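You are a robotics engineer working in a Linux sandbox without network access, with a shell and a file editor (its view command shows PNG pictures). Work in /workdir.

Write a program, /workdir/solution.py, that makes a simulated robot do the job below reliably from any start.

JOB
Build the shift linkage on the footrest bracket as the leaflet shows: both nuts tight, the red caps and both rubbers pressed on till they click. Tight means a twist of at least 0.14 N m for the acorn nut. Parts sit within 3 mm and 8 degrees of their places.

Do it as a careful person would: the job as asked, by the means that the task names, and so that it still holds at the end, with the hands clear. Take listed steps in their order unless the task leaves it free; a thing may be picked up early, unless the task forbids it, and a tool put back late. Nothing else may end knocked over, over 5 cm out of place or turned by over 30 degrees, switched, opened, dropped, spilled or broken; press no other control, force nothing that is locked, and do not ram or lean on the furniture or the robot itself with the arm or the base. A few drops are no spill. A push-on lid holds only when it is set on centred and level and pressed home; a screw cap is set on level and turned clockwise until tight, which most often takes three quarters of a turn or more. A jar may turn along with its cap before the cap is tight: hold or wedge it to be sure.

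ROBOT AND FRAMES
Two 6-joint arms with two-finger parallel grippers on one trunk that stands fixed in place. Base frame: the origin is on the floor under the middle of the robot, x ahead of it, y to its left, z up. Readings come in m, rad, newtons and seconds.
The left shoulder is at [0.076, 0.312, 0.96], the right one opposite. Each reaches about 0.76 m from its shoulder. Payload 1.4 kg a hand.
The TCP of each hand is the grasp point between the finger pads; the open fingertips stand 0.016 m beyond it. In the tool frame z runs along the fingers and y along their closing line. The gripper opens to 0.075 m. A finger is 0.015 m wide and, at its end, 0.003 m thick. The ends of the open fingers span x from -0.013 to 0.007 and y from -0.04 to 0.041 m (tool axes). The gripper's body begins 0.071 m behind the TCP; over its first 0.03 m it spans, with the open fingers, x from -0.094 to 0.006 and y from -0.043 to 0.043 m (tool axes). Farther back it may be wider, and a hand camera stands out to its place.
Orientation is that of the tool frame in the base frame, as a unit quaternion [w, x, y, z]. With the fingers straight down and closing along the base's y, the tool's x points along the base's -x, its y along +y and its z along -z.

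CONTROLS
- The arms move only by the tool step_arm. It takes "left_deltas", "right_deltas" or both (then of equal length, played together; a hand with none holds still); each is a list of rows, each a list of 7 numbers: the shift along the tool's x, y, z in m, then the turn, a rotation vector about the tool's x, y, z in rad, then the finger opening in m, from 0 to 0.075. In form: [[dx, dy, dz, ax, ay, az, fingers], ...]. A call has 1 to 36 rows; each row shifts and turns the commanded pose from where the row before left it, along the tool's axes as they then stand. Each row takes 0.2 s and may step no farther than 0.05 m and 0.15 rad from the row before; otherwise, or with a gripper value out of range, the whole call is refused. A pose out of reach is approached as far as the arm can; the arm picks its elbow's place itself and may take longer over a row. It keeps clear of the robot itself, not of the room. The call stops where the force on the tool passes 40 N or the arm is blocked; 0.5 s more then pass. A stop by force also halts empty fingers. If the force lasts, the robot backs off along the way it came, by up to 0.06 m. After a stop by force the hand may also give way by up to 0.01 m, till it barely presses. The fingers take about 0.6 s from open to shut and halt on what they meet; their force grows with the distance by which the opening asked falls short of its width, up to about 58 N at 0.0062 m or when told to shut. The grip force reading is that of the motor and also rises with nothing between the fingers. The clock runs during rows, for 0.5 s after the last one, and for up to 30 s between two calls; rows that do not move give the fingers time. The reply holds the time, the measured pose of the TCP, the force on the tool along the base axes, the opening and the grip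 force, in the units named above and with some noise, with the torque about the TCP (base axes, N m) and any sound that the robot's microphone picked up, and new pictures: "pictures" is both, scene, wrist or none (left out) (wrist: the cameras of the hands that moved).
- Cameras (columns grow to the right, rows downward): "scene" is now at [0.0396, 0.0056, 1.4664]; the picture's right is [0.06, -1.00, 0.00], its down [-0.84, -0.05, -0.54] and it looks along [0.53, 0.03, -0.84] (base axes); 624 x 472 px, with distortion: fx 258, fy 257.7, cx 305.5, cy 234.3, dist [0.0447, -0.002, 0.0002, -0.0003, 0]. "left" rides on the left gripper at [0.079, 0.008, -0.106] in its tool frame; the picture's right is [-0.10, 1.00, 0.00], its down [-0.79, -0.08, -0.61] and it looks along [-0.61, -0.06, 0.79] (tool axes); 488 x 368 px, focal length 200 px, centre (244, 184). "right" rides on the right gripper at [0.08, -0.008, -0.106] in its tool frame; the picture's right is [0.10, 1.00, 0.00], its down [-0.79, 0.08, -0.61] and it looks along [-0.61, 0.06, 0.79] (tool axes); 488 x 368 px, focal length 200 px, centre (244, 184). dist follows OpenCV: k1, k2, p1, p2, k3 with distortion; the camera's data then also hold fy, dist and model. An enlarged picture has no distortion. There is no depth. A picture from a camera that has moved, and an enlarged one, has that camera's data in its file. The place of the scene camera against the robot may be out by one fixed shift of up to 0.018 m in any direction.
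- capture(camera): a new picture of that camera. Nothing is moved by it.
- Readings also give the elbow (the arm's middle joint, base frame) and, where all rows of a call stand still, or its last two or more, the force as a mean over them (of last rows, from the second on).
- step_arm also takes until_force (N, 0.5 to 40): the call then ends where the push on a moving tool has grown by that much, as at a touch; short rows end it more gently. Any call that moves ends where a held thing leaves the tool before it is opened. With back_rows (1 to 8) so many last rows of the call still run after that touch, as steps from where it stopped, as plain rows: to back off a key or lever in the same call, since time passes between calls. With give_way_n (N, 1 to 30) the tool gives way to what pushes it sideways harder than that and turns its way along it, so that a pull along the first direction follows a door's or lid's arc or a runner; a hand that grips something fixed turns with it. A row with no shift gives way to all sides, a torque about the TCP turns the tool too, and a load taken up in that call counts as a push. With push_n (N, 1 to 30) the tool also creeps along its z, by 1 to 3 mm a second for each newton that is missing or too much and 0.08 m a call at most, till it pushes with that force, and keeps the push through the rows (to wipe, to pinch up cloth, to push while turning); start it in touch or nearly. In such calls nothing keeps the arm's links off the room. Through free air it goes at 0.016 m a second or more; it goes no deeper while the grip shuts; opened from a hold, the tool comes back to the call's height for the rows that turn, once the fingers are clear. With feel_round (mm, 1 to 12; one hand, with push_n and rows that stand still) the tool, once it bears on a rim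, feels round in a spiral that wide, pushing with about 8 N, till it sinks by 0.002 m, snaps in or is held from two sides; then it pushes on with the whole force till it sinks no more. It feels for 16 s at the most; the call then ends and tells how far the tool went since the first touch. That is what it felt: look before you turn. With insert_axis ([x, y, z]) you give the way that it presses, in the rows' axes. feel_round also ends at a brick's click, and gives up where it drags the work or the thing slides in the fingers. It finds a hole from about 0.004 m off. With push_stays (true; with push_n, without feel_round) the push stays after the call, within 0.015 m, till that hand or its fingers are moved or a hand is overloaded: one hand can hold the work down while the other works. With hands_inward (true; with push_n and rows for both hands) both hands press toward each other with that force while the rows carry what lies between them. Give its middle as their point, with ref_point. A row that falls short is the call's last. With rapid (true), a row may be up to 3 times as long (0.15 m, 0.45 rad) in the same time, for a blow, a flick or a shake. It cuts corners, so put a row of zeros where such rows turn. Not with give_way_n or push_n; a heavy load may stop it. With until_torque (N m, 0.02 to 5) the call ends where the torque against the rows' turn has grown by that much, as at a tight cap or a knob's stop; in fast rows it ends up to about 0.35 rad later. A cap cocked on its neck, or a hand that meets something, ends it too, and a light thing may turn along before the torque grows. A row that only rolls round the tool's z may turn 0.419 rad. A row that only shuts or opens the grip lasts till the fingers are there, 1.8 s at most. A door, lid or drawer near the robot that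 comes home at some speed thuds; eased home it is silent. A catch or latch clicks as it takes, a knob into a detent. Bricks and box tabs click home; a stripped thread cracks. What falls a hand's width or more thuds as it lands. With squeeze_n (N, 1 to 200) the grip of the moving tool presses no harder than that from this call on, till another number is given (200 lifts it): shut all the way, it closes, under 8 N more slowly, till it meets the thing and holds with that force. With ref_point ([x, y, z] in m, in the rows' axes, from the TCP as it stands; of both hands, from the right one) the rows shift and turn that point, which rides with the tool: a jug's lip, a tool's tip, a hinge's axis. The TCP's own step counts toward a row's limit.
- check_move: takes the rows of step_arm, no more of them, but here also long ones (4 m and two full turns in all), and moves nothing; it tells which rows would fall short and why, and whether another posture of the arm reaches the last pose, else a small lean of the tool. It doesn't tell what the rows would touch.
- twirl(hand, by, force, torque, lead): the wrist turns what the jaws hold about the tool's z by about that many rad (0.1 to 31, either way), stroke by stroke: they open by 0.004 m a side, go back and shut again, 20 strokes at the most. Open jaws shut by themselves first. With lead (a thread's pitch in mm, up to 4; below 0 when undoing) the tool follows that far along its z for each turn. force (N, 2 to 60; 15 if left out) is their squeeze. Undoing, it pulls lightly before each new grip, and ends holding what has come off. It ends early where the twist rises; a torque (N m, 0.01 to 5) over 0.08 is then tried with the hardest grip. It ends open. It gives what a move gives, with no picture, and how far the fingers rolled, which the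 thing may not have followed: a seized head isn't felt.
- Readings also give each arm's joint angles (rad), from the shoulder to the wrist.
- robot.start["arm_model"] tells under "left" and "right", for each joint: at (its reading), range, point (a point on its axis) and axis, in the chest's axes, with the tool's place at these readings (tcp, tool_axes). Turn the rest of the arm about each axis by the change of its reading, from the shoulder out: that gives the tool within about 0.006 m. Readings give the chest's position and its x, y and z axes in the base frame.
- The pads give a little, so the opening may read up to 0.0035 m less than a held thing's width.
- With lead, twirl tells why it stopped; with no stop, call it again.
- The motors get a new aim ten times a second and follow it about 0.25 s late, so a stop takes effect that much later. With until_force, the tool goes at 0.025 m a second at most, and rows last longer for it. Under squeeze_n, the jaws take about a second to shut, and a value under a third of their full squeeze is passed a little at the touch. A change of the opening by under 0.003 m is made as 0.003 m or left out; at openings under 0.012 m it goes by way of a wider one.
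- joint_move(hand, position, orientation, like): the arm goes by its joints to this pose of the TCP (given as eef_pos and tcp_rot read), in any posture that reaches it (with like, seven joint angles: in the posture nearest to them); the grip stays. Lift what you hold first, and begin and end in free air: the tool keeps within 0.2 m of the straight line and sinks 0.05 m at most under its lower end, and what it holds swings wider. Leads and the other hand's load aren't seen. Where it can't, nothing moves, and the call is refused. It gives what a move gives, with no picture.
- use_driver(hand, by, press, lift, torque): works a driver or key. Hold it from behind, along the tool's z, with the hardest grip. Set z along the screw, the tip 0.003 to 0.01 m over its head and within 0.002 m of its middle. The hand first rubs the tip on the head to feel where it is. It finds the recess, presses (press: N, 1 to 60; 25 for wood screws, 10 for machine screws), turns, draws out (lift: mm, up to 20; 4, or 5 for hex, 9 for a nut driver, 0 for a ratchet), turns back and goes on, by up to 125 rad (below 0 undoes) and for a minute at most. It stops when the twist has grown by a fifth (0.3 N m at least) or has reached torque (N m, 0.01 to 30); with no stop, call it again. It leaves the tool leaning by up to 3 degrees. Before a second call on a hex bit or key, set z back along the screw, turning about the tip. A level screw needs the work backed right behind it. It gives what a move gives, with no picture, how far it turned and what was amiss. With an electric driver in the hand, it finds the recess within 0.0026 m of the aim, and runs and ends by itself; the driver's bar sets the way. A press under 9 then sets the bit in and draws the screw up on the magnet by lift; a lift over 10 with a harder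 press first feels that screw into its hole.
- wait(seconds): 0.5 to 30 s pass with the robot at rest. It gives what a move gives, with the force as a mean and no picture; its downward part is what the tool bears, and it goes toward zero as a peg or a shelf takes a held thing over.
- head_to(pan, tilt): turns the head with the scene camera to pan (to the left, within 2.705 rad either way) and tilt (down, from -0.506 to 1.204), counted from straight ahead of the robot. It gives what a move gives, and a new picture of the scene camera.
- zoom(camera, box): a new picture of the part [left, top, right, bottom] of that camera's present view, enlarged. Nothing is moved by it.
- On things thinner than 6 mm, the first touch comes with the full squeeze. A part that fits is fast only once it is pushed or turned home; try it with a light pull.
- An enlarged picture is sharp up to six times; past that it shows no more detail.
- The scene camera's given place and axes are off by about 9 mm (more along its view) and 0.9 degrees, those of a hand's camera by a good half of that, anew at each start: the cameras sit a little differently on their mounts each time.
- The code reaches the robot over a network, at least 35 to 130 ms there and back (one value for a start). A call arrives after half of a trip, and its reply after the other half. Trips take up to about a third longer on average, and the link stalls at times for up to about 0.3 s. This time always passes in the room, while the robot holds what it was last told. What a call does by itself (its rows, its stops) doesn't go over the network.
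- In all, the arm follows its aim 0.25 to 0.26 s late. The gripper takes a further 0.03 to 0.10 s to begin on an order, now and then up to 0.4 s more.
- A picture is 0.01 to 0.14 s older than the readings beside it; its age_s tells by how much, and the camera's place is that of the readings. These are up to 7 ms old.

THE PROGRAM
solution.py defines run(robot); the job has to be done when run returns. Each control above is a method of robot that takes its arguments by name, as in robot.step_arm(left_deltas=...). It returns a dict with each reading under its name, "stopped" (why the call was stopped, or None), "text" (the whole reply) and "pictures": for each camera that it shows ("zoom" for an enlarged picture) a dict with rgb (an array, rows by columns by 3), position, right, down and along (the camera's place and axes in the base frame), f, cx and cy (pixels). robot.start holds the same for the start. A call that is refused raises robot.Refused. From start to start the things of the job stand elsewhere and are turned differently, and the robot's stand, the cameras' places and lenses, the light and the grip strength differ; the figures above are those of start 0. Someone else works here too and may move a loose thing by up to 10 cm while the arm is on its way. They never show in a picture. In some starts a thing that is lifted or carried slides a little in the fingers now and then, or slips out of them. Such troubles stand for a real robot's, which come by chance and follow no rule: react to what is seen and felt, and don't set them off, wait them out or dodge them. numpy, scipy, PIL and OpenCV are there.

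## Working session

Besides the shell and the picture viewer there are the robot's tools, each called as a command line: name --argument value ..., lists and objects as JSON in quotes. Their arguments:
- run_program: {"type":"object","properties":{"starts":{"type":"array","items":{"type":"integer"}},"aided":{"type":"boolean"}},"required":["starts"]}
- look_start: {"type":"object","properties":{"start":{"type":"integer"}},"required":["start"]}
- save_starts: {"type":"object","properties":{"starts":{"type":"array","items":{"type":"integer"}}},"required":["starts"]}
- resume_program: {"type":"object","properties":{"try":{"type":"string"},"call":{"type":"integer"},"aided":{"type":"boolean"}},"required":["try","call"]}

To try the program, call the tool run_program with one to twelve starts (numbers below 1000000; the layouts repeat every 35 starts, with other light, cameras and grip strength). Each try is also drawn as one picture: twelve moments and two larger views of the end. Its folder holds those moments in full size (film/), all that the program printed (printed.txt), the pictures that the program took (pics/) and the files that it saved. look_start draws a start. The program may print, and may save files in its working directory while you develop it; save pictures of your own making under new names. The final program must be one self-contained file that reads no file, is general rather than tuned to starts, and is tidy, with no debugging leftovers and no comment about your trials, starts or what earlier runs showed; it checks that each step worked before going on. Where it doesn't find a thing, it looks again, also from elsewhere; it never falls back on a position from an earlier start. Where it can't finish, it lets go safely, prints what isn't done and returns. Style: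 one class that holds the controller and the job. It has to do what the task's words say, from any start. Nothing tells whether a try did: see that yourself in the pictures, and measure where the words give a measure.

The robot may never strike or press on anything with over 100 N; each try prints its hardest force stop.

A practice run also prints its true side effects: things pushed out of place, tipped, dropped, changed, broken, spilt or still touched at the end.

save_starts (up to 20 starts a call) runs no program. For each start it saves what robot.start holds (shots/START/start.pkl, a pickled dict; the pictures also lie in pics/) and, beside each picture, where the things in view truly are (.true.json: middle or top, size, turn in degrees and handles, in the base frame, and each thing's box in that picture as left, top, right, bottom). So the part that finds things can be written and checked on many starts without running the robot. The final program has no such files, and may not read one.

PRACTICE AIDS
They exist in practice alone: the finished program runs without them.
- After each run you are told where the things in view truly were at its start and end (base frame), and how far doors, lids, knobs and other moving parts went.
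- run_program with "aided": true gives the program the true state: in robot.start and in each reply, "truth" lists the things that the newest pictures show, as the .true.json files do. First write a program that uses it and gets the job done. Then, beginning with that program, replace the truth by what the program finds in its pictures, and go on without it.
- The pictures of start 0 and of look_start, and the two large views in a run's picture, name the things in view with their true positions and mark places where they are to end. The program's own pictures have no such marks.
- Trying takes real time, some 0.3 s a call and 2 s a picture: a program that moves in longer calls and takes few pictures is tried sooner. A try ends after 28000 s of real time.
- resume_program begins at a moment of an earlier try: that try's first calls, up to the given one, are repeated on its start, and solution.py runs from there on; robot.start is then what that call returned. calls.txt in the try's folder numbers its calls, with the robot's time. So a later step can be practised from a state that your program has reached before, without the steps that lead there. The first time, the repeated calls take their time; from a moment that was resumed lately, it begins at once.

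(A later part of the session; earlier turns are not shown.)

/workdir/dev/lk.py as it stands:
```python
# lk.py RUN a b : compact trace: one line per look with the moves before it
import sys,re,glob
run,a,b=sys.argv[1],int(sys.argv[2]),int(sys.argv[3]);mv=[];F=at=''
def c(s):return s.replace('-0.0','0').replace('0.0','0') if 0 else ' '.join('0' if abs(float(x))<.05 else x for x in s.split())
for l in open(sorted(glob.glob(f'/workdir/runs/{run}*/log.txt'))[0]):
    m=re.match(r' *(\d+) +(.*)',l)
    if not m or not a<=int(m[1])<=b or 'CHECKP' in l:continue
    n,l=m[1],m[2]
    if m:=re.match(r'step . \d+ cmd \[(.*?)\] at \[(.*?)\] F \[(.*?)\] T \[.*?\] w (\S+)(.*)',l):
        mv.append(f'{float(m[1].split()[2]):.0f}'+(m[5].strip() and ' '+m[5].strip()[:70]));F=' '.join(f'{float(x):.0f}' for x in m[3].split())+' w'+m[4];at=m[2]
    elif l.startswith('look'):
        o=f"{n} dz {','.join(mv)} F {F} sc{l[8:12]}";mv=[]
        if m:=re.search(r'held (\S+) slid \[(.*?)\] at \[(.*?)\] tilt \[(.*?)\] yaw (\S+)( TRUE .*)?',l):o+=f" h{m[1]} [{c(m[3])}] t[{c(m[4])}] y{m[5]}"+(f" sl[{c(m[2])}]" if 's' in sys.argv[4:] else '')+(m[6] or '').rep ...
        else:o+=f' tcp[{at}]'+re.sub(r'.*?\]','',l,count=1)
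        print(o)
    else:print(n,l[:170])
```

run_program --starts '[35,36,37,38,40,42,45,49,44,46]' --aided true

```text
start 35: the program ran to its end; ended at 1724 s after 1538 calls; force stops 0; side effects: none; picture: runs/052_start35/film.png
truly, at the start (base frame, m): pivot bushing middle [0.426, 0.427, 0.748], turned 52.0 degrees; shift lever middle [0.562, 0.321, 0.768], turned -105.0 degrees; thrust washer middle [0.44, 0.335, 0.759], turned -90.0 degrees; shift arm middle [0.533, -0.126, 0.76], turned 9.0 degrees; shift rod middle [0.635, 0.07, 0.764], turned -90.0 degrees; acorn nut middle [0.5, 0.27, 0.753], turned -90.0 degrees; acorn nut middle [0.492, -0.315, 0.749], turned 164.0 degrees; rod retaining cap middle [0.678, 0.247, 0.751], turned 144.0 degrees; rod retaining cap middle [0.502, -0.274, 0.747], turned 4.0 degrees; small toe rubber middle [0.476, -0.116, 0.754], turned -101.0 degrees; large foot peg rubber middle [0.657, -0.168, 0.76], turned -170.0 degrees; lock spring middle [0.487, -0.46, 0.756], turned -90.0 degrees; adjuster nut middle [0.486, -0.38, 0.752], turned -90.0 degrees; release parts board middle [0.523, -0.45, 0.75], turned -90.0 degrees; washer rest middle [0.44, 0.335, 0.751], turned -90.0 degrees; outer release ramp middle [0.543, -0.505, 0.752], turned -90.0 degrees
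truly, at the end (base frame, m): shift lever middle [0.525, 0.109, 0.798], turned -90.0 degrees; thrust washer middle [0.51, 0.12, 0.787], turned -61.0 degrees; shift arm middle [0.491, -0.021, 0.786], turned -88.0 degrees; shift rod middle [0.465, 0.049, 0.79], turned -90.0 degrees; acorn nut middle [0.51, 0.12, 0.798], turned -127.0 degrees; acorn nut middle [0.51, -0.02, 0.798], turned -38.0 degrees; rod retaining cap middle [0.465, 0.119, 0.802], turned 143.0 degrees; rod retaining cap middle [0.465, -0.022, 0.801], turned 50.0 degrees; small toe rubber middle [0.585, 0.089, 0.806], turned 161.0 degrees; large foot peg rubber middle [0.535, 0.18, 0.814], turned 144.0 degrees; lock spring middle [0.487, -0.46, 0.756], turned -90.0 degrees; washer rest middle [0.44, 0.335, 0.751], turned -90.0 degrees; adjuster nut middle [0.486, -0.38, 0.752], turned -90.0 degrees; release parts board middle [0.523, -0.45, 0.75], turned -90.0 degrees; outer release ramp middle [0.543, -0.505, 0.752], turned -90.0 degrees; inner release ramp middle [0.547, -0.406, 0.752], turned 65.0 degrees
1538 The shift linkage is built.
2660s real 278s cpu

start 36: the program ran to its end; ended at 1675 s after 1473 calls; force stops 0; side effects: none; picture: runs/052_start36/film.png
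truly, at the start (base frame, m): pivot bushing middle [0.385, 0.429, 0.748], turned 31.0 degrees; shift lever middle [0.462, 0.321, 0.768], turned -105.0 degrees; thrust washer middle [0.34, 0.335, 0.759], turned -90.0 degrees; shift arm middle [0.438, -0.101, 0.76], turned 100.0 degrees; shift rod middle [0.535, 0.07, 0.764], turned -90.0 degrees; acorn nut middle [0.421, 0.25, 0.753], turned 61.0 degrees; acorn nut middle [0.354, -0.307, 0.749], turned 111.0 degrees; rod retaining cap middle [0.54, 0.25, 0.751], turned -90.0 degrees; rod retaining cap middle [0.446, -0.184, 0.751], turned 150.0 degrees; small toe rubber middle [0.61, -0.109, 0.75], turned -8.0 degrees; large foot peg rubber middle [0.48, -0.228, 0.76], turned 95.0 degrees; footrest bracket middle [0.415, 0.08, 0.797], turned -90.0 degrees; washer rest middle [0.34, 0.335, 0.751], turned -90.0 degrees; blue job tray middle [0.44, 0.08, 0.746], turned -90.0 degrees; adjuster nut middle [0.386, -0.38, 0.752], turned -90.0 degrees; rod rest middle [0.535, 0.07, 0.752], turned -90.0 degrees
truly, at the end (base frame, m): shift lever middle [0.425, 0.11, 0.798], turned -91.0 degrees; thrust washer middle [0.41, 0.121, 0.787], turned 158.0 degrees; shift arm middle [0.392, -0.019, 0.786], turned -90.0 degrees; shift rod middle [0.365, 0.051, 0.79], turned -90.0 degrees; acorn nut middle [0.41, 0.121, 0.798], turned -56.0 degrees; acorn nut middle [0.41, -0.019, 0.798], turned 18.0 degrees; rod retaining cap middle [0.365, 0.121, 0.802], turned 12.0 degrees; rod retaining cap middle [0.365, -0.019, 0.801], turned 76.0 degrees; small toe rubber middle [0.485, 0.089, 0.806], turned 106.0 degrees; large foot peg rubber middle [0.435, 0.181, 0.814], turned -5.0 degrees; lock spring middle [0.387, -0.46, 0.756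], turned -90.0 degrees; adjuster nut middle [0.386, -0.38, 0.752], turned -90.0 degrees; washer rest middle [0.34, 0.335, 0.751], turned -90.0 degrees; release parts board middle [0.423, -0.45, 0.75], turned -90.0 degrees; outer release ramp middle [0.443, -0.505, 0.752], turned -90.0 degrees; inner release ramp middle [0.447, -0.406, 0.752], turned 65.0 degrees
1473 The shift linkage is built.
2691s real 301s cpu

start 37: the program ran to its end; ended at 1716 s after 1583 calls; force stops 0; side effects: none; picture: runs/052_start37/film.png
truly, at the start (base frame, m): pivot bushing middle [0.41, 0.48, 0.748], turned 34.0 degrees; shift lever middle [0.512, 0.371, 0.768], turned -105.0 degrees; thrust washer middle [0.39, 0.385, 0.759], turned -90.0 degrees; shift arm middle [0.46, -0.073, 0.76], turned -132.0 degrees; shift rod middle [0.585, 0.12, 0.764], turned -90.0 degrees; acorn nut middle [0.453, 0.299, 0.753], turned 11.0 degrees; acorn nut middle [0.562, -0.264, 0.749], turned 126.0 degrees; rod retaining cap middle [0.628, 0.307, 0.751], turned -16.0 degrees; rod retaining cap middle [0.561, -0.186, 0.751], turned -73.0 degrees; small toe rubber middle [0.53, -0.089, 0.754], turned 40.0 degrees; large foot peg rubber middle [0.613, -0.129, 0.76], turned -2.0 degrees; lock spring middle [0.437, -0.41, 0.756], turned -90.0 degrees; washer rest middle [0.39, 0.385, 0.751], turned -90.0 degrees; adjuster nut middle [0.436, -0.33, 0.752], turned -90.0 degrees; release parts board middle [0.473, -0.4, 0.75], turned -90.0 degrees; outer release ramp middle [0.493, -0.455, 0.752], turned -90.0 degrees
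truly, at the end (base frame, m): shift lever middle [0.475, 0.159, 0.798], turned -92.0 degrees; thrust washer middle [0.46, 0.17, 0.787], turned 146.0 degrees; shift arm middle [0.442, 0.031, 0.786], turned -91.0 degrees; shift rod middle [0.415, 0.101, 0.79], turned -90.0 degrees; acorn nut middle [0.46, 0.17, 0.798], turned -97.0 degrees; acorn nut middle [0.46, 0.03, 0.798], turned -84.0 degrees; rod retaining cap middle [0.416, 0.171, 0.802], turned -15.0 degrees; rod retaining cap middle [0.415, 0.031, 0.801], turned -172.0 degrees; small toe rubber middle [0.534, 0.137, 0.806], turned 178.0 degrees; large foot peg rubber middle [0.486, 0.23, 0.814], turned 119.0 degrees; washer rest middle [0.391, 0.385, 0.751], turned -90.0 degrees; lock spring middle [0.437, -0.41, 0.756], turned -90.0 degrees; outer release ramp middle [0.493, -0.455, 0.752], turned -90.0 degrees; adjuster nut middle [0.436, -0.33, 0.752], turned -90.0 degrees; release parts board middle [0.473, -0.4, 0.75], turned -90.0 degrees; inner release ramp middle [0.497, -0.356, 0.752], turned 65.0 degrees
1129 shift arm's cap: the hand does not get to the cap
1256 peg rubber: the peg rubber is not where it was seen
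1583 The shift linkage is built.
2895s real 297s cpu

start 38: the program ran to its end; ended at 1916 s after 1699 calls; force stops 0; side effects: none; picture: runs/052_start38/film.png
truly, at the start (base frame, m): pivot bushing middle [0.38, 0.39, 0.752], turned -152.0 degrees; shift lever middle [0.533, 0.316, 0.768], turned -176.0 degrees; thrust washer middle [0.39, 0.335, 0.759], turned -90.0 degrees; shift arm middle [0.599, -0.133, 0.76], turned 180.0 degrees; shift rod middle [0.585, 0.07, 0.764], turned -90.0 degrees; acorn nut middle [0.434, 0.247, 0.753], turned -19.0 degrees; acorn nut middle [0.576, -0.227, 0.753], turned 144.0 degrees; rod retaining cap middle [0.627, 0.343, 0.751], turned -151.0 degrees; rod retaining cap middle [0.519, -0.185, 0.751], turned 166.0 degrees; small toe rubber middle [0.49, -0.09, 0.754], turned -126.0 degrees; large foot peg rubber middle [0.396, -0.315, 0.756], turned -83.0 degrees; footrest bracket middle [0.465, 0.08, 0.797], turned -90.0 degrees; blue job tray middle [0.49, 0.08, 0.746], turned -90.0 degrees; washer rest middle [0.39, 0.335, 0.751], turned -90.0 degrees; adjuster nut middle [0.436, -0.38, 0.752], turned -90.0 degrees; rod rest middle [0.585, 0.07, 0.752], turned -90.0 degrees
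truly, at the end (base frame, m): shift lever middle [0.475, 0.11, 0.798], turned -90.0 degrees; thrust washer middle [0.46, 0.12, 0.787], turned 141.0 degrees; shift arm middle [0.441, -0.02, 0.786], turned -90.0 degrees; shift rod middle [0.415, 0.05, 0.79], turned -90.0 degrees; acorn nut middle [0.46, 0.12, 0.798], turned 52.0 degrees; acorn nut middle [0.46, -0.02, 0.798], turned 173.0 degrees; rod retaining cap middle [0.415, 0.12, 0.802], turned -151.0 degrees; rod retaining cap middle [0.415, -0.02, 0.801], turned 167.0 degrees; small toe rubber middle [0.536, 0.091, 0.806], turned 179.0 degrees; large foot peg rubber middle [0.485, 0.18, 0.814], turned -1.0 degrees; lock spring middle [0.437, -0.46, 0.756], turned -90.0 degrees; washer rest middle [0.39, 0.335, 0.751], turned -90.0 degrees; adjuster nut middle [0.436, -0.38, 0.752], turned -90.0 degrees; release parts board middle [0.473, -0.45, 0.75], turned -90.0 degrees; outer release ramp middle [0.493, -0.505, 0.752], turned -90.0 degrees; inner release ramp middle [0.497, -0.406, 0.752], turned 65.0 degrees
62 bushing: the bushing is not where it was seen
1699 The shift linkage is built.
3193s real 349s cpu

start 40: the program ran to its end; ended at 1652 s after 1519 calls; force stops 0; side effects: none; picture: runs/052_start40/film.png
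truly, at the start (base frame, m): pivot bushing middle [0.409, 0.476, 0.748], turned 2.0 degrees; shift lever middle [0.462, 0.371, 0.768], turned -105.0 degrees; thrust washer middle [0.34, 0.385, 0.759], turned -90.0 degrees; shift arm middle [0.333, -0.084, 0.76], turned 102.0 degrees; shift rod middle [0.535, 0.12, 0.764], turned -90.0 degrees; acorn nut middle [0.4, 0.32, 0.753], turned -90.0 degrees; acorn nut middle [0.55, -0.111, 0.753], turned -20.0 degrees; rod retaining cap middle [0.571, 0.356, 0.751], turned 1.0 degrees; rod retaining cap middle [0.322, -0.17, 0.751], turned -105.0 degrees; small toe rubber middle [0.47, -0.054, 0.754], turned -82.0 degrees; large foot peg rubber middle [0.557, -0.242, 0.756], turned 90.0 degrees; lock spring middle [0.387, -0.41, 0.756], turned -90.0 degrees; adjuster nut middle [0.386, -0.33, 0.752], turned -90.0 degrees; release parts board middle [0.423, -0.4, 0.75], turned -90.0 degrees; outer release ramp middle [0.443, -0.455, 0.752], turned -90.0 degrees; washer rest middle [0.34, 0.385, 0.751], turned -90.0 degrees
truly, at the end (base frame, m): shift lever middle [0.425, 0.159, 0.798], turned -93.0 degrees; thrust washer middle [0.41, 0.17, 0.787], turned 146.0 degrees; shift arm middle [0.392, 0.03, 0.786], turned -91.0 degrees; shift rod middle [0.366, 0.101, 0.79], turned -90.0 degrees; acorn nut middle [0.41, 0.17, 0.798], turned -157.0 degrees; acorn nut middle [0.41, 0.03, 0.798], turned 6.0 degrees; rod retaining cap middle [0.366, 0.172, 0.802], turned -2.0 degrees; rod retaining cap middle [0.365, 0.031, 0.801], turned 14.0 degrees; small toe rubber middle [0.485, 0.136, 0.806], turned 174.0 degrees; large foot peg rubber middle [0.435, 0.23, 0.814], turned 10.0 degrees; washer rest middle [0.34, 0.385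, 0.751], turned -90.0 degrees; lock spring middle [0.387, -0.41, 0.756], turned -90.0 degrees; outer release ramp middle [0.443, -0.455, 0.752], turned -90.0 degrees; release parts board middle [0.423, -0.4, 0.75], turned -90.0 degrees; adjuster nut middle [0.386, -0.33, 0.752], turned -90.0 degrees; inner release ramp middle [0.447, -0.356, 0.752], turned 65.0 degrees
1519 The shift linkage is built.
2719s real 300s cpu

start 42: the program ran to its end; ended at 1968 s after 1808 calls; force stops 0; side effects: none; picture: runs/052_start42/film.png
truly, at the start (base frame, m): pivot bushing middle [0.34, 0.27, 0.752], turned -90.0 degrees; shift lever middle [0.49, 0.349, 0.768], turned -96.0 degrees; thrust washer middle [0.34, 0.335, 0.759], turned -90.0 degrees; shift arm middle [0.353, -0.128, 0.76], turned -65.0 degrees; shift rod middle [0.535, 0.07, 0.764], turned -90.0 degrees; acorn nut middle [0.416, 0.253, 0.753], turned -90.0 degrees; acorn nut middle [0.433, -0.297, 0.749], turned 165.0 degrees; rod retaining cap middle [0.525, 0.242, 0.751], turned -63.0 degrees; rod retaining cap middle [0.343, -0.269, 0.747], turned 175.0 degrees; small toe rubber middle [0.428, -0.102, 0.754], turned 13.0 degrees; large foot peg rubber middle [0.524, -0.205, 0.76], turned 62.0 degrees; washer rest middle [0.34, 0.335, 0.751], turned -90.0 degrees; footrest bracket middle [0.415, 0.08, 0.797], turned -90.0 degrees; blue job tray middle [0.44, 0.08, 0.746], turned -90.0 degrees; adjuster nut middle [0.386, -0.38, 0.752], turned -90.0 degrees; tappet middle [0.535, 0.576, 0.768], turned -90.0 degrees
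truly, at the end (base frame, m): shift lever middle [0.426, 0.111, 0.798], turned -89.0 degrees; thrust washer middle [0.41, 0.121, 0.787], turned 134.0 degrees; shift arm middle [0.391, -0.02, 0.786], turned -90.0 degrees; shift rod middle [0.365, 0.05, 0.79], turned -90.0 degrees; acorn nut middle [0.41, 0.12, 0.798], turned 127.0 degrees; acorn nut middle [0.41, -0.02, 0.798], turned -23.0 degrees; rod retaining cap middle [0.366, 0.119, 0.802], turned -122.0 degrees; rod retaining cap middle [0.365, -0.02, 0.801], turned 84.0 degrees; small toe rubber middle [0.486, 0.092, 0.806], turned -180.0 degrees; large foot peg rubber middle [0.435, 0.18, 0.814], turned -4.0 degrees; lock spring middle [0.387, -0.46, 0.756], turned -90.0 degrees; washer rest middle [0.34, 0.335, 0.751], turned -90.0 degrees; adjuster nut middle [0.386, -0.38, 0.752], turned -90.0 degrees; release parts board middle [0.423, -0.45, 0.75], turned -90.0 degrees; outer release ramp middle [0.443, -0.505, 0.752], turned -90.0 degrees; inner release ramp middle [0.447, -0.406, 0.752], turned 65.0 degrees
776 shaft nut: the nut has slipped out of the fingers
1748 toe rubber: no click was heard
1808 The shift linkage is built.
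3181s real 354s cpu

start 45: the program ran to its end; ended at 1750 s after 1588 calls; force stops 0; side effects: none; picture: runs/052_start45/film.png
truly, at the start (base frame, m): pivot bushing middle [0.496, 0.425, 0.748], turned 123.0 degrees; shift lever middle [0.512, 0.321, 0.768], turned -105.0 degrees; thrust washer middle [0.39, 0.335, 0.759], turned -90.0 degrees; shift arm middle [0.384, -0.112, 0.76], turned -98.0 degrees; shift rod middle [0.585, 0.07, 0.764], turned -90.0 degrees; acorn nut middle [0.426, 0.243, 0.753], turned -101.0 degrees; acorn nut middle [0.423, -0.316, 0.749], turned 74.0 degrees; rod retaining cap middle [0.432, -0.166, 0.751], turned -95.0 degrees; small toe rubber middle [0.513, -0.151, 0.754], turned 126.0 degrees; large foot peg rubber middle [0.568, -0.188, 0.76], turned -177.0 degrees; lock spring middle [0.437, -0.46, 0.756], turned -90.0 degrees; adjuster nut middle [0.436, -0.38, 0.752], turned -90.0 degrees; release parts board middle [0.473, -0.45, 0.75], turned -90.0 degrees; inner release ramp middle [0.497, -0.406, 0.752], turned 65.0 degrees; outer release ramp middle [0.493, -0.505, 0.752], turned -90.0 degrees; footrest bracket middle [0.465, 0.08, 0.797], turned -90.0 degrees
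truly, at the end (base frame, m): shift lever middle [0.474, 0.109, 0.798], turned -92.0 degrees; thrust washer middle [0.46, 0.12, 0.787], turned 136.0 degrees; shift arm middle [0.442, -0.02, 0.786], turned -91.0 degrees; shift rod middle [0.415, 0.051, 0.789], turned -90.0 degrees; acorn nut middle [0.46, 0.12, 0.798], turned 142.0 degrees; acorn nut middle [0.46, -0.02, 0.798], turned 113.0 degrees; rod retaining cap middle [0.614, 0.332, 0.751], turned 25.0 degrees; rod retaining cap middle [0.415, 0.122, 0.801], turned -51.0 degrees; small toe rubber middle [0.513, -0.151, 0.754], turned 126.0 degrees; large foot peg rubber middle [0.568, -0.188, 0.76], turned -177.0 degrees; lock spring middle [0.437, -0.46, 0.756], turned -90.0 degrees; washer rest middle [0.39, 0.335, 0.751], turned -90.0 degrees; adjuster nut middle [0.436, -0.38, 0.752], turned -90.0 degrees; release parts board middle [0.473, -0.45, 0.75], turned -90.0 degrees; outer release ramp middle [0.493, -0.505, 0.752], turned -90.0 degrees; inner release ramp middle [0.497, -0.406, 0.752], turned 65.0 degrees
982 lever's cap: no click was heard
1031 lever's cap: no click was heard
1076 lever's cap: no click was heard
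1125 lever's cap: no click was heard
1177 lever's cap: no click was heard
1229 lever's cap: no click was heard
1279 lever's cap: no click was heard
1332 lever's cap: no click was heard
1382 lever's cap: no click was heard
1434 lever's cap: no click was heard
1485 lever's cap: no click was heard
1542 lever's cap: no click was heard
1587 lever's cap: no click was heard
1587 the lever's cap is given up
1588 Not done: lever's cap, shift arm's cap, peg rubber, toe rubber
2944s real 297s cpu

start 49: the program ran to its end; ended at 72 s after 40 calls; force stops 0; side effects: none; picture: runs/052_start49/film.png
truly, at the start (base frame, m): pivot bushing middle [0.321, 0.287, 0.748], turned 18.0 degrees; shift lever middle [0.507, 0.377, 0.768], turned -70.0 degrees; thrust washer middle [0.39, 0.335, 0.759], turned -90.0 degrees; shift arm middle [0.479, -0.139, 0.76], turned -92.0 degrees; shift rod middle [0.585, 0.07, 0.764], turned -90.0 degrees; acorn nut middle [0.513, 0.246, 0.753], turned 177.0 degrees; acorn nut middle [0.444, -0.289, 0.749], turned -16.0 degrees; rod retaining cap middle [0.626, 0.248, 0.751], turned -168.0 degrees; rod retaining cap middle [0.435, -0.187, 0.751], turned -128.0 degrees; small toe rubber middle [0.57, -0.11, 0.765], turned -90.0 degrees; large foot peg rubber middle [0.574, -0.213, 0.76], turned -96.0 degrees; lock spring middle [0.437, -0.46, 0.756], turned -90.0 degrees; adjuster nut middle [0.436, -0.38, 0.752], turned -90.0 degrees; release parts board middle [0.473, -0.45, 0.75], turned -90.0 degrees; footrest bracket middle [0.465, 0.08, 0.797], turned -90.0 degrees; inner release ramp middle [0.497, -0.406, 0.752], turned 65.0 degrees
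truly, at the end (base frame, m): pivot bushing middle [0.321, 0.287, 0.748], turned 18.0 degrees; shift lever middle [0.507, 0.377, 0.768], turned -70.0 degrees; thrust washer middle [0.39, 0.335, 0.759], turned -90.0 degrees; shift arm middle [0.479, -0.139, 0.76], turned -92.0 degrees; shift rod middle [0.585, 0.07, 0.764], turned -90.0 degrees; acorn nut middle [0.513, 0.246, 0.753], turned 177.0 degrees; acorn nut middle [0.444, -0.289, 0.749], turned -16.0 degrees; rod retaining cap middle [0.626, 0.248, 0.751], turned -168.0 degrees; rod retaining cap middle [0.435, -0.187, 0.751], turned -128.0 degrees; small toe rubber middle [0.57, -0.11, 0.765], turned -90.0 degrees; large foot peg rubber middle [0.574, -0.213, 0.76], turned -96.0 degrees; lock spring middle [0.437, -0.46, 0.756], turned -90.0 degrees; washer rest middle [0.39, 0.335, 0.751], turned -90.0 degrees; adjuster nut middle [0.436, -0.38, 0.752], turned -90.0 degrees; release parts board middle [0.473, -0.45, 0.75], turned -90.0 degrees; outer release ramp middle [0.493, -0.505, 0.752], turned -90.0 degrees
39 the right arm finds no free way
40 Not done: bushing, lever, washer, shift arm, pivot nut, shaft nut, rod, lever's cap, shift arm's cap, peg rubber, toe rubber
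116s real 23s cpu

start 44: the program ran to its end; ended at 2074 s after 2229 calls; force stops 0; side effects: none; picture: runs/052_start44/film.png
truly, at the start (base frame, m): pivot bushing middle [0.433, 0.198, 0.752], turned 26.0 degrees; shift lever middle [0.578, 0.293, 0.768], turned -138.0 degrees; thrust washer middle [0.44, 0.285, 0.759], turned -90.0 degrees; shift arm middle [0.501, -0.169, 0.76], turned -98.0 degrees; shift rod middle [0.635, 0.02, 0.764], turned -90.0 degrees; acorn nut middle [0.564, 0.192, 0.753], turned 114.0 degrees; acorn nut middle [0.661, -0.251, 0.753], turned 68.0 degrees; rod retaining cap middle [0.401, -0.309, 0.747], turned -136.0 degrees; small toe rubber middle [0.636, -0.153, 0.754], turned -173.0 degrees; large foot peg rubber middle [0.474, -0.343, 0.756], turned 106.0 degrees; washer rest middle [0.44, 0.285, 0.751], turned -90.0 degrees; footrest bracket middle [0.515, 0.03, 0.797], turned -90.0 degrees; blue job tray middle [0.54, 0.03, 0.746], turned -90.0 degrees; adjuster nut middle [0.486, -0.43, 0.752], turned -90.0 degrees; rod rest middle [0.635, 0.02, 0.752], turned -90.0 degrees; tappet middle [0.635, 0.526, 0.768], turned -90.0 degrees
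truly, at the end (base frame, m): shift lever middle [0.525, 0.06, 0.798], turned -91.0 degrees; thrust washer middle [0.511, 0.07, 0.787], turned 171.0 degrees; shift arm middle [0.492, -0.069, 0.786], turned -92.0 degrees; shift rod middle [0.465, 0.001, 0.79], turned -90.0 degrees; acorn nut middle [0.51, 0.07, 0.798], turned 21.0 degrees; acorn nut middle [0.51, -0.07, 0.798], turned 81.0 degrees; rod retaining cap middle [0.465, 0.07, 0.802], turned -158.0 degrees; rod retaining cap middle [0.465, -0.069, 0.801], turned -31.0 degrees; small toe rubber middle [0.585, 0.039, 0.806], turned 164.0 degrees; large foot peg rubber middle [0.535, 0.13, 0.814], turned 111.0 degrees; lock spring middle [0.487, -0.51, 0.756], turned -90.0 degrees; adjuster nut middle [0.486, -0.43, 0.752], turned -90.0 degrees; washer rest middle [0.44, 0.285, 0.751], turned -90.0 degrees; release parts board middle [0.523, -0.5, 0.75], turned -90.0 degrees; outer release ramp middle [0.543, -0.555, 0.752], turned -90.0 degrees; inner release ramp middle [0.547, -0.456, 0.752], turned 65.0 degrees
1471 lever's cap: the cap does not go on
2229 The shift linkage is built.
3337s real 413s cpu

start 46: the program ran to its end; ended at 2194 s after 2183 calls; force stops 1, the hardest at 144 N; side effects: none; picture: runs/052_start46/film.png
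truly, at the start (base frame, m): pivot bushing middle [0.531, 0.378, 0.752], turned -177.0 degrees; shift lever middle [0.505, 0.477, 0.768], turned 104.0 degrees; thrust washer middle [0.39, 0.435, 0.759], turned -90.0 degrees; shift arm middle [0.477, -0.061, 0.76], turned -50.0 degrees; shift rod middle [0.585, 0.17, 0.764], turned -90.0 degrees; acorn nut middle [0.473, 0.348, 0.753], turned -172.0 degrees; acorn nut middle [0.595, -0.071, 0.753], turned -51.0 degrees; rod retaining cap middle [0.617, 0.405, 0.751], turned 38.0 degrees; rod retaining cap middle [0.614, -0.116, 0.751], turned 135.0 degrees; small toe rubber middle [0.583, 0.008, 0.754], turned 87.0 degrees; large foot peg rubber middle [0.412, -0.214, 0.756], turned 102.0 degrees; lock spring middle [0.437, -0.36, 0.756], turned -90.0 degrees; washer rest middle [0.39, 0.435, 0.751], turned -90.0 degrees; adjuster nut middle [0.436, -0.28, 0.752], turned -90.0 degrees; outer release ramp middle [0.493, -0.405, 0.752], turned -90.0 degrees; release parts board middle [0.473, -0.35, 0.75], turned -90.0 degrees
truly, at the end (base frame, m): shift lever middle [0.476, 0.209, 0.798], turned -91.0 degrees; thrust washer middle [0.461, 0.22, 0.787], turned -177.0 degrees; shift arm middle [0.442, 0.08, 0.786], turned -90.0 degrees; shift rod middle [0.416, 0.15, 0.79], turned -90.0 degrees; acorn nut middle [0.461, 0.22, 0.798], turned 23.0 degrees; acorn nut middle [0.46, 0.08, 0.798], turned -23.0 degrees; rod retaining cap middle [0.416, 0.221, 0.802], turned 35.0 degrees; rod retaining cap middle [0.415, 0.08, 0.801], turned 152.0 degrees; small toe rubber middle [0.535, 0.188, 0.806], turned 102.0 degrees; large foot peg rubber middle [0.486, 0.28, 0.814], turned 50.0 degrees; washer rest middle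 [0.39, 0.436, 0.751], turned -90.0 degrees; lock spring middle [0.437, -0.36, 0.756], turned -90.0 degrees; outer release ramp middle [0.493, -0.405, 0.752], turned -90.0 degrees; release parts board middle [0.473, -0.35, 0.75], turned -90.0 degrees; adjuster nut middle [0.436, -0.28, 0.752], turned -90.0 degrees; inner release ramp middle [0.497, -0.306, 0.752], turned 65.0 degrees
1804 peg rubber: it is not on its stud
2139 toe rubber: the toe rubber has slipped out of the fingers
2183 The shift linkage is built.
3723s real 413s cpu
```

```bash
cd /workdir; rm -rf runs/052*/pics; export OMP_NUM_THREADS=1; grep -n "passed its limit\|PICK peg\|PLACE peg\|BUILT peg\|PRESS peg\|SAID" runs/052_start46/log.txt | cut -c1-300; n=$(grep "passed its limit" runs/052_start46/log.txt | head -1 | awk '{print $1}'); echo $n; python3 dev/lk.py 052_start46 $((n-75)) $((n+12)) | cut -c1-190
```

```text
1125:1421 PICK peg rubber right cost 2.95 direct from [-95.9 -402.9 11.5] z [-1.1 -2.9 -9.5] x [-9.7 -1.7 1.6] place z [8.5 4.9 -1.7] x [-1.5 -0.9 -9.8] open 48
1141:1445 PLACE peg rubber
1334:1700 BUILT peg rubber 0.04 [0.0 0.0 76.9 0.0 -0.0 42.0] False
1338:1702 PRESS peg rubber
1410:1804 SAID peg rubber: it is not on its stud
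1415:1813 PICK peg rubber left cost 1.59 direct from [-77.8 180.4 16.8] z [-4.0 -1.1 -9.1] x [-5.2 -7.9 3.3] place z [9.1 2.4 -3.4] x [-3.3 -0.9 -9.4] open 48
1432:1837 PLACE peg rubber
1479:1900 BUILT peg rubber 0.41 [0.0 0.0 10.6 -0.0 -0.0 -4.0] False
1482:1901 PRESS peg rubber
1651:2136 step r 2 cmd [-7.9 -9.9 -28.5] at [52.3 -23.6 40.8] F [-1.3 -0.3 0.6] T [ 0.01 -0.02  0.  ] w 11.0/0  stopped in row 2 (right hand): the force on the tool passed its limit at 144 N (the readings are from after the stop); the commanded pose is now the measured one stops so far: 2, the harde
1654:2139 SAID toe rubber: the toe rubber has slipped out of the fingers
1689:2183 SAID The shift linkage is built.
2136
2061 dz  F  sc0.79 h0.48 [72.5 15.9 78.6] t[-0.3 -0.1] y76.3 T [73 16 100] t0 y252
2064 dz -11 stops so far: 1 F -1 -1 2 w21.7/15 sc0.83 h0.49 [72.4 15.6 77.7] t[-0.3 -0.1] y76.2 T [73 15 99] t0 y252
2064 TAP 4 False [2.1 4.9 0.1]
2068 dz 22 stops so far: 1,5 stops so far: 1 F 1 -0 0 w21.7/16 sc0.75 h0.46 [70.0 13.2 76.1] t[0 0.4] y76.7 T [70 12 97] t1 y253
2076 dz 5 stops so far: 1,1 stops so far: 1,3 stops so far: 1,-1 stops so far: 1,-4 stops so far: 1,-6 stops so far: 1 F 2 2 -0 w21.7/16 sc0.79 h0.48 [71.6 9.9 82.9] t[-0.6 -0.5] y76.6 T [72
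2084 dz -1 stops so far: 1,1 stops so far: 1,4 stops so far: 1,4 stops so far: 1,3 stops so far: 1,1 stops so far: 1 F -3 -2 -0 w21.7/15 sc0.82 h0.49 [73.7 10.2 83.8] t[-0.1 0] y75.9 T [75 1
2090 dz -2 stops so far: 1,-1 stops so far: 1,-0 stops so far: 1,-0 stops so far: 1 F -1 -1 -1 w21.7/16 sc0.82 h0.50 [70.4 11.5 82.3] t[0 -0.1] y75.6 T [71 11 103] t0 y252
2093 dz -2 stops so far: 1 F -1 1 -0 w21.7/15 sc0.81 h0.51 [70.8 11.9 83.0] t[-0.2 -0.3] y75.6 T [72 11 104] t0 y252
2096 dz -2 stops so far: 1 F -1 -1 -0 w21.7/16 sc0.84 h0.50 [70.9 12.0 83.2] t[-0.2 -0.3] y75.6 T [72 11 104] t0 y252
2099 dz -11 stops so far: 1 F 1 0 2 w21.7/16 sc0.83 h0.48 [68.6 9.9 77.6] t[0.5 0.5] y75.8 T [70 9 99] t1 y252
2102 dz -2 stops so far: 1 F -0 0 0 w21.7/16 sc0.83 h0.48 [68.7 9.4 77.6] t[0.5 0.5] y75.7 T [70 9 99] t1 y252
2105 dz -11 stops so far: 1 F 2 2 0 w21.7/16 sc0.82 h0.48 [69.7 10.2 76.3] t[-0.1 0.1] y75.5 T [71 10 97] t0 y252
2108 dz -11 stops so far: 1 F -2 -2 4 w21.7/15 sc0.79 h0.49 [70.3 11.0 74.8] t[-0.2 0] y75.6 T [71 10 96] t0 y251
2111 dz -11 stops so far: 1 F -2 -1 1 w21.7/16 sc0.79 h0.49 [70.5 10.6 74.5] t[-0.1 0] y75.5 T [71 10 96] t0 y251
2114 dz -11 stops so far: 1 F -1 0 3 w21.7/15 sc0.80 h0.50 [70.4 10.7 74.3] t[-0.2 0.1] y75.5 T [71 10 95] t0 y252
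2117 dz -11 stops so far: 1 F 2 4 3 w21.7/17 sc0.79 h0.52 [70.6 11.2 66.6] t[-1.7 -5.5] y74.9 T [71 8 88] t7 y247
2117 TAP 7 True [0.8 1.7 -11.1]
2120 dz -6 stops so far: 1 F -1 1 4 w21.3/15 sc0.78 h0.49 [70.7 10.6 63.9] t[-0.8 -4.0] y75.3 T [71 9 85] t5 y247
2123 dz -30 stops so far: 1 F 4 3 6 w21.3/15 sc0.77 h0.47 [70.5 9.7 61.0] t[-1.1 -1.9] y75.3 T [71 9 82] t4 y247
2126 dz -30 stops so far: 1 F 1 3 8 w21.3/15 sc0.64 h0.44 [70.3 7.6 59.2] t[-0.6 -0.5] y75.2 T [71 8 80] t4 y247
2129 dz -30 stops so far: 1 F 4 4 11 w21.3/15 sc0.78 h0.46 [70.2 7.9 56.9] t[-0.7 -0.4] y74.9 T [71 8 78] t3 y246
2132 dz -30 stops so far: 1 F 2 4 11 w21.3/15 sc0.60 h0.46 [69.9 6.6 55.2] t[-0.4 0.4] y74.7 T [70 7 75] t3 y246
2135 dz -30 stops so far: 1 F 7 7 13 w21.3/14 sc0.48 h0.41 [69.5 5.3 51.7] t[-0.4 0.3] y74.3 T [70 6 72] t3 y244
2138 dz -28 stopped in row 2 (right hand): the force on the tool passed its limit  F -1 -0 1 w11.0/0 sc0.24 h0.20 [51.0 -19.0 7.3] t[7.5 12.0] y74.1 T [70 7 63] t1 y192
2139 SAID toe rubber: the toe rubber has slipped out of the fingers
2141 PRESS toe rubber
2144 dz 0 stops so far: 2, the hardest at 144 N,374 stops so far: 2, the hardest at 144 N,70 stops so far: 2, the hardest at 144 N,-139 stops so far: 2, the hardest at 144 N F -5 2 -0 w0.8/0
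2148 dz -16 stops so far: 2, the hardest at 144 N,-3 stops so far: 2, the hardest at 144 N F 0 -0 -0 w0.8/0 sc0.70 tcp[67.7 5.7 105.5] aim 2.5 built 0.00 0.54 0.58 0.00 0.58 0.00 0.34 0.52 0
```

```bash
cd /workdir && export OMP_NUM_THREADS=1; sed -i "s/    n,l=m\[1\],m\[2\]/    n,l=m[1],re.sub(r'stops so far: \\\\d+(, the hardest at \\\\d+ N)?','',m[2])/" dev/lk.py; python3 dev/lk.py 052_start46 1445 1710 | cut -c1-150 | awk 'NR<26 || /TAP/ || NR>60'; grep -h "PICK.*rubber" runs/05[02]*/log.txt | grep direct | sed 's/from.*place/place/' | cut -c6-100 | sort -k2,2 | awk '{print $2,$4,$6,$10,$11,$12}' | paste - - - -
```

```text
1445 dz  F  sc0.59 h0.51 [-99.0 -405.5 30.7] t[55.9 12.6] y-64.9 T [-54 -395 31] t90 y193
1445 PLACE peg rubber
1448 dz 318 F 0 1 0 w29.3/16 sc0.32 h0.37 [16.6 95.5 129.3] t[1.7 1.5] y44.2 T [20 98 172] t1 y227
1451 dz -20 F -0 1 -0 w29.3/17 sc0.78 h0.41 [19.7 99.3 109.4] t[-0.3 0] y44.3 T [22 101 153] t1 y227
1454 dz -2 F -2 -4 1 w29.3/17 sc0.70 h0.42 [19.4 99.2 105.6] t[-0.1 0.2] y44.3 T [22 101 149] t1 y227
1457 dz -2 F 0 0 -1 w29.3/16 sc0.48 h0.40 [17.9 97.8 106.2] t[-0.1 0] y44.3 T [22 102 149] t1 y228
1460 dz -2 F 0 1 -0 w29.3/16 sc0.64 h0.41 [17.1 97.8 106.0] t[0.9 0.9] y43.3 T [23 102 149] t0 y228
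1463 dz -13 F -3 -5 2 w29.3/16 sc0.67 h0.42 [16.6 97.6 104.3] t[1.5 1.5] y42.9 T [23 103 149] t1 y228
1466 dz -13 F -0 0 3 w29.3/17 sc0.67 h0.37 [17.2 98.0 104.8] t[3.6 2.8] y42.6 T [24 103 148] t3 y228
1466 TAP 4 False [-2.8 -2.0 -1.7]
1470 dz 29,7 F -3 -3 1 w29.3/17 sc0.62 h0.41 [17.1 97.2 104.7] t[0.5 1.0] y41.8 T [23 102 149] t1 y228
1474 dz 5,-3 F -2 -1 -1 w29.3/16 sc0.80 h0.36 [20.1 102.0 109.5] t[-0.5 -0.3] y41.8 T [25 106 153] t1 y228
1482 dz 0,1,2,2,2,2 F 1 2 -1 w29.3/17 sc0.72 h0.37 [20.6 98.8 109.5] t[0.1 0.1] y41.7 T [25 103 153] t0 y228
1486 dz 0,1 F 0 -1 -1 w29.3/16 sc0.73 h0.38 [20.7 98.9 109.8] t[0.1 0.3] y41.5 T [25 103 153] t0 y228
1489 dz -3 F 2 2 -1 w29.3/16 sc0.74 h0.37 [19.8 98.8 111.7] t[0 0.1] y41.8 T [26 104 155] t0 y228
1492 dz -13 F -2 -4 -1 w29.3/16 sc0.62 h0.36 [19.3 98.0 107.8] t[0.3 0.7] y41.8 T [25 103 153] t0 y228
1495 dz -2 F 0 -2 -2 w29.3/17 sc0.62 h0.36 [19.2 97.7 105.3] t[0.3 0.8] y41.7 T [25 103 149] t1 y228
1498 dz -2 F 0 -1 0 w29.3/17 sc0.26 h0.33 [19.8 99.6 105.2] t[0.1 0.3] y41.6 T [26 104 149] t0 y228
1501 dz -13 F -1 -2 1 w29.3/17 sc0.72 h0.34 [19.5 99.3 105.1] t[0.1 0.4] y41.7 T [26 104 149] t0 y228
1504 dz -13 F -3 -3 3 w29.3/16 sc0.69 h0.35 [17.1 97.4 105.2] t[0.3 0.2] y41.3 T [26 104 150] t0 y227
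1507 dz -13 F -2 -3 3 w29.3/17 sc0.58 h0.38 [17.2 100.4 105.2] t[0.2 0.2] y41.0 T [27 105 149] t1 y227
1510 dz -13 F -3 -4 4 w29.3/16 sc0.39 h0.40 [16.6 100.5 103.6] t[0.8 0.7] y41.0 T [27 105 149] t1 y227
1513 dz -13 F 0 -0 5 w29.3/16 sc0.39 h0.38 [16.3 100.5 103.3] t[0.9 0.9] y41.1 T [27 106 149] t2 y227
1516 dz -13 F -0 1 6 w29.3/16 sc0.74 h0.35 [17.5 98.8 103.1] t[1.8 1.5] y41.2 T [28 106 149] t2 y228
1516 TAP 7 False [-2.5 -1.2 -3.4]
1565 TAP 5 False [-1.5 1.3 -1.8]
1612 TAP 5 False [1.8 -2.7 -3.9]
1659 dz -13 F 0 0 2 w29.3/17 sc0.75 h0.34 [19.1 101.0 102.9] t[-0.4 -0.4] y39.8 T [28 107 150] t2 y227
1662 dz -13 F -1 -1 3 w29.3/16 sc0.78 h0.34 [19.1 101.0 102.4] t[-0.3 -0.2] y40.1 T [28 107 150] t2 y227
1665 dz -13 F -2 -4 5 w29.3/16 sc0.75 h0.34 [19.0 101.0 101.8] t[-0.2 0] y39.9 T [28 107 150] t1 y227
1668 dz -13 F -2 -1 5 w29.3/17 sc0.73 h0.33 [19.7 101.3 101.6] t[-0.1 0] y40.1 T [28 108 150] t1 y227
1671 dz -14 F 1 2 6 w29.3/16 sc0.81 h0.31 [19.6 101.4 101.2] t[-0.2 -0.4] y40.3 T [28 107 150] t2 y227
1674 dz -14 F -1 -2 7 w29.3/17 sc0.80 h0.33 [19.0 101.0 100.4] t[0.3 0.1] y41.1 T [29 108 150] t1 y228
1677 dz -14 F -1 1 7 w29.3/16 sc0.76 h0.34 [19.0 100.9 100.2] t[0.4 0.1] y41.3 T [29 108 150] t1 y228
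1680 dz -14 F -0 2 8 w29.3/17 sc0.82 h0.34 [18.7 100.7 99.3] t[0.4 0.1] y41.3 T [28 107 150] t1 y228
1683 dz -14 F -1 1 10 w29.3/17 sc0.81 h0.33 [18.5 100.6 98.0] t[0.5 0.5] y41.2 T [29 108 150] t1 y228
1683 TAP 12 True [-1.5 0.6 -8.5]
1686 dz -7 F -2 0 11 w29.3/16 sc0.51 h0.32 [15.6 101.7 97.2] t[2.6 1.4] y41.4 T [29 108 150] t1 y228
1689 dz -40 F -0 1 13 w29.3/17 sc0.55 h0.28 [15.3 101.3 95.6] t[1.9 0.5] y41.8 T [29 107 150] t1 y229
1692 dz -40 F -0 2 16 w29.3/17 sc0.58 h0.39 [13.6 100.1 92.1] t[2.6 1.4] y42.2 T [29 107 150] t1 y229
1695 dz -39 stopped in row 2 (right hand): the arm was blocked (hand on something  F -6 -7 5 w29.3/17 sc0.54 h0.39 [14.0 101.3 101.6] t[1.1 0.7] y41.0
1700 dz 0,0,40 F 1 1 -0 w42.2/0 sc0.64 tcp[13.4 101.7 175.3] aim -21.5 built 0.00 0.00 0.00 0.00 0.00 0.00 0.00 0.00 0.00 0.04 lv 2.8/2.2
1700 BUILT peg rubber 0.04 [0.0 0.0 76.9 0.0 -0.0 42.0] False
1702 PRESS peg rubber
1705 dz 112,94,-11 F -1 2 -0 w0.0/10 sc0.77 tcp[19.0 100.2 227.0] aim 0.0 built 0.00 0.55 0.51 0.69 0.59 0.60 0.43 0.76 0.81 0.05 lv 0.7/2.3
peg left 0.13 [2.4 -9.1 -3.4]	peg left 0.15 [-0.0 -9.4 -3.4]	peg left 0.16 [-0.0 -9.4 -3.4]	peg left 0.27 [-0.0 -9.4 -3.4]
peg left 0.27 [5.0 0.0 -8.7]	peg left 0.3 [-0.0 -9.4 -3.4]	peg left 0.41 [-0.0 -8.7 -5.0]	peg left 1.59 [9.1 2.4 -3.4]
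peg right 0.63 [8.7 0.0 -5.0]	peg right 0.66 [9.1 2.4 -3.4]	peg right 0.67 [5.0 5.0 -7.1]	peg right 1.01 [6.1 6.1 -5.0]
peg right 1.11 [6.1 6.1 -5.0]	peg right 2.82 [9.8 0.0 -1.7]	peg right 2.87 [9.8 0.0 -1.7]	peg right 2.95 [8.5 4.9 -1.7]
peg right 3.95 [8.1 4.7 -3.4]	toe right 0.41 [0.3 8.7 -5.0]	toe right 0.54 [-0.0 8.7 -5.0]	toe right 0.56 [0.1 8.7 -5.0]
toe right 0.61 [-0.1 8.7 -5.0]	toe right 0.63 [-0.2 8.7 -5.0]	toe right 0.63 [0.3 8.7 -5.0]	toe right 0.9 [0.2 8.7 -5.0]
toe right 0.92 [2.1 8.4 -5.0]	toe right 1.16 [2.4 8.3 -5.0]	toe right 1.28 [1.9 8.4 -5.0]	toe right 1.32 [2.0 8.4 -5.0]
toe right 1.38 [2.0 9.2 -3.4]	toe right 1.55 [2.2 9.1 -3.4]	toe right 1.57 [0.2 8.7 -5.0]	
```

```bash
cd /workdir; wc -l src/*; ls runs | tail -15; df -h . | tail -1
```

```text
   153 src/a_geom.py
   113 src/b_shape.py
   284 src/c_parts.py
   153 src/d_vision.py
   353 src/e_find.py
    86 src/f_arm.py
   259 src/g_plan.py
    46 src/h_steps.py
   774 src/i_ctrl.py
  2221 total
051_start3
051_start5
051_start7
052_start35
052_start36
052_start37
052_start38
052_start40
052_start42
052_start44
052_start45
052_start46
052_start49
old0
old1
/dev/vda        252G  7.5G   74G  10% /
```

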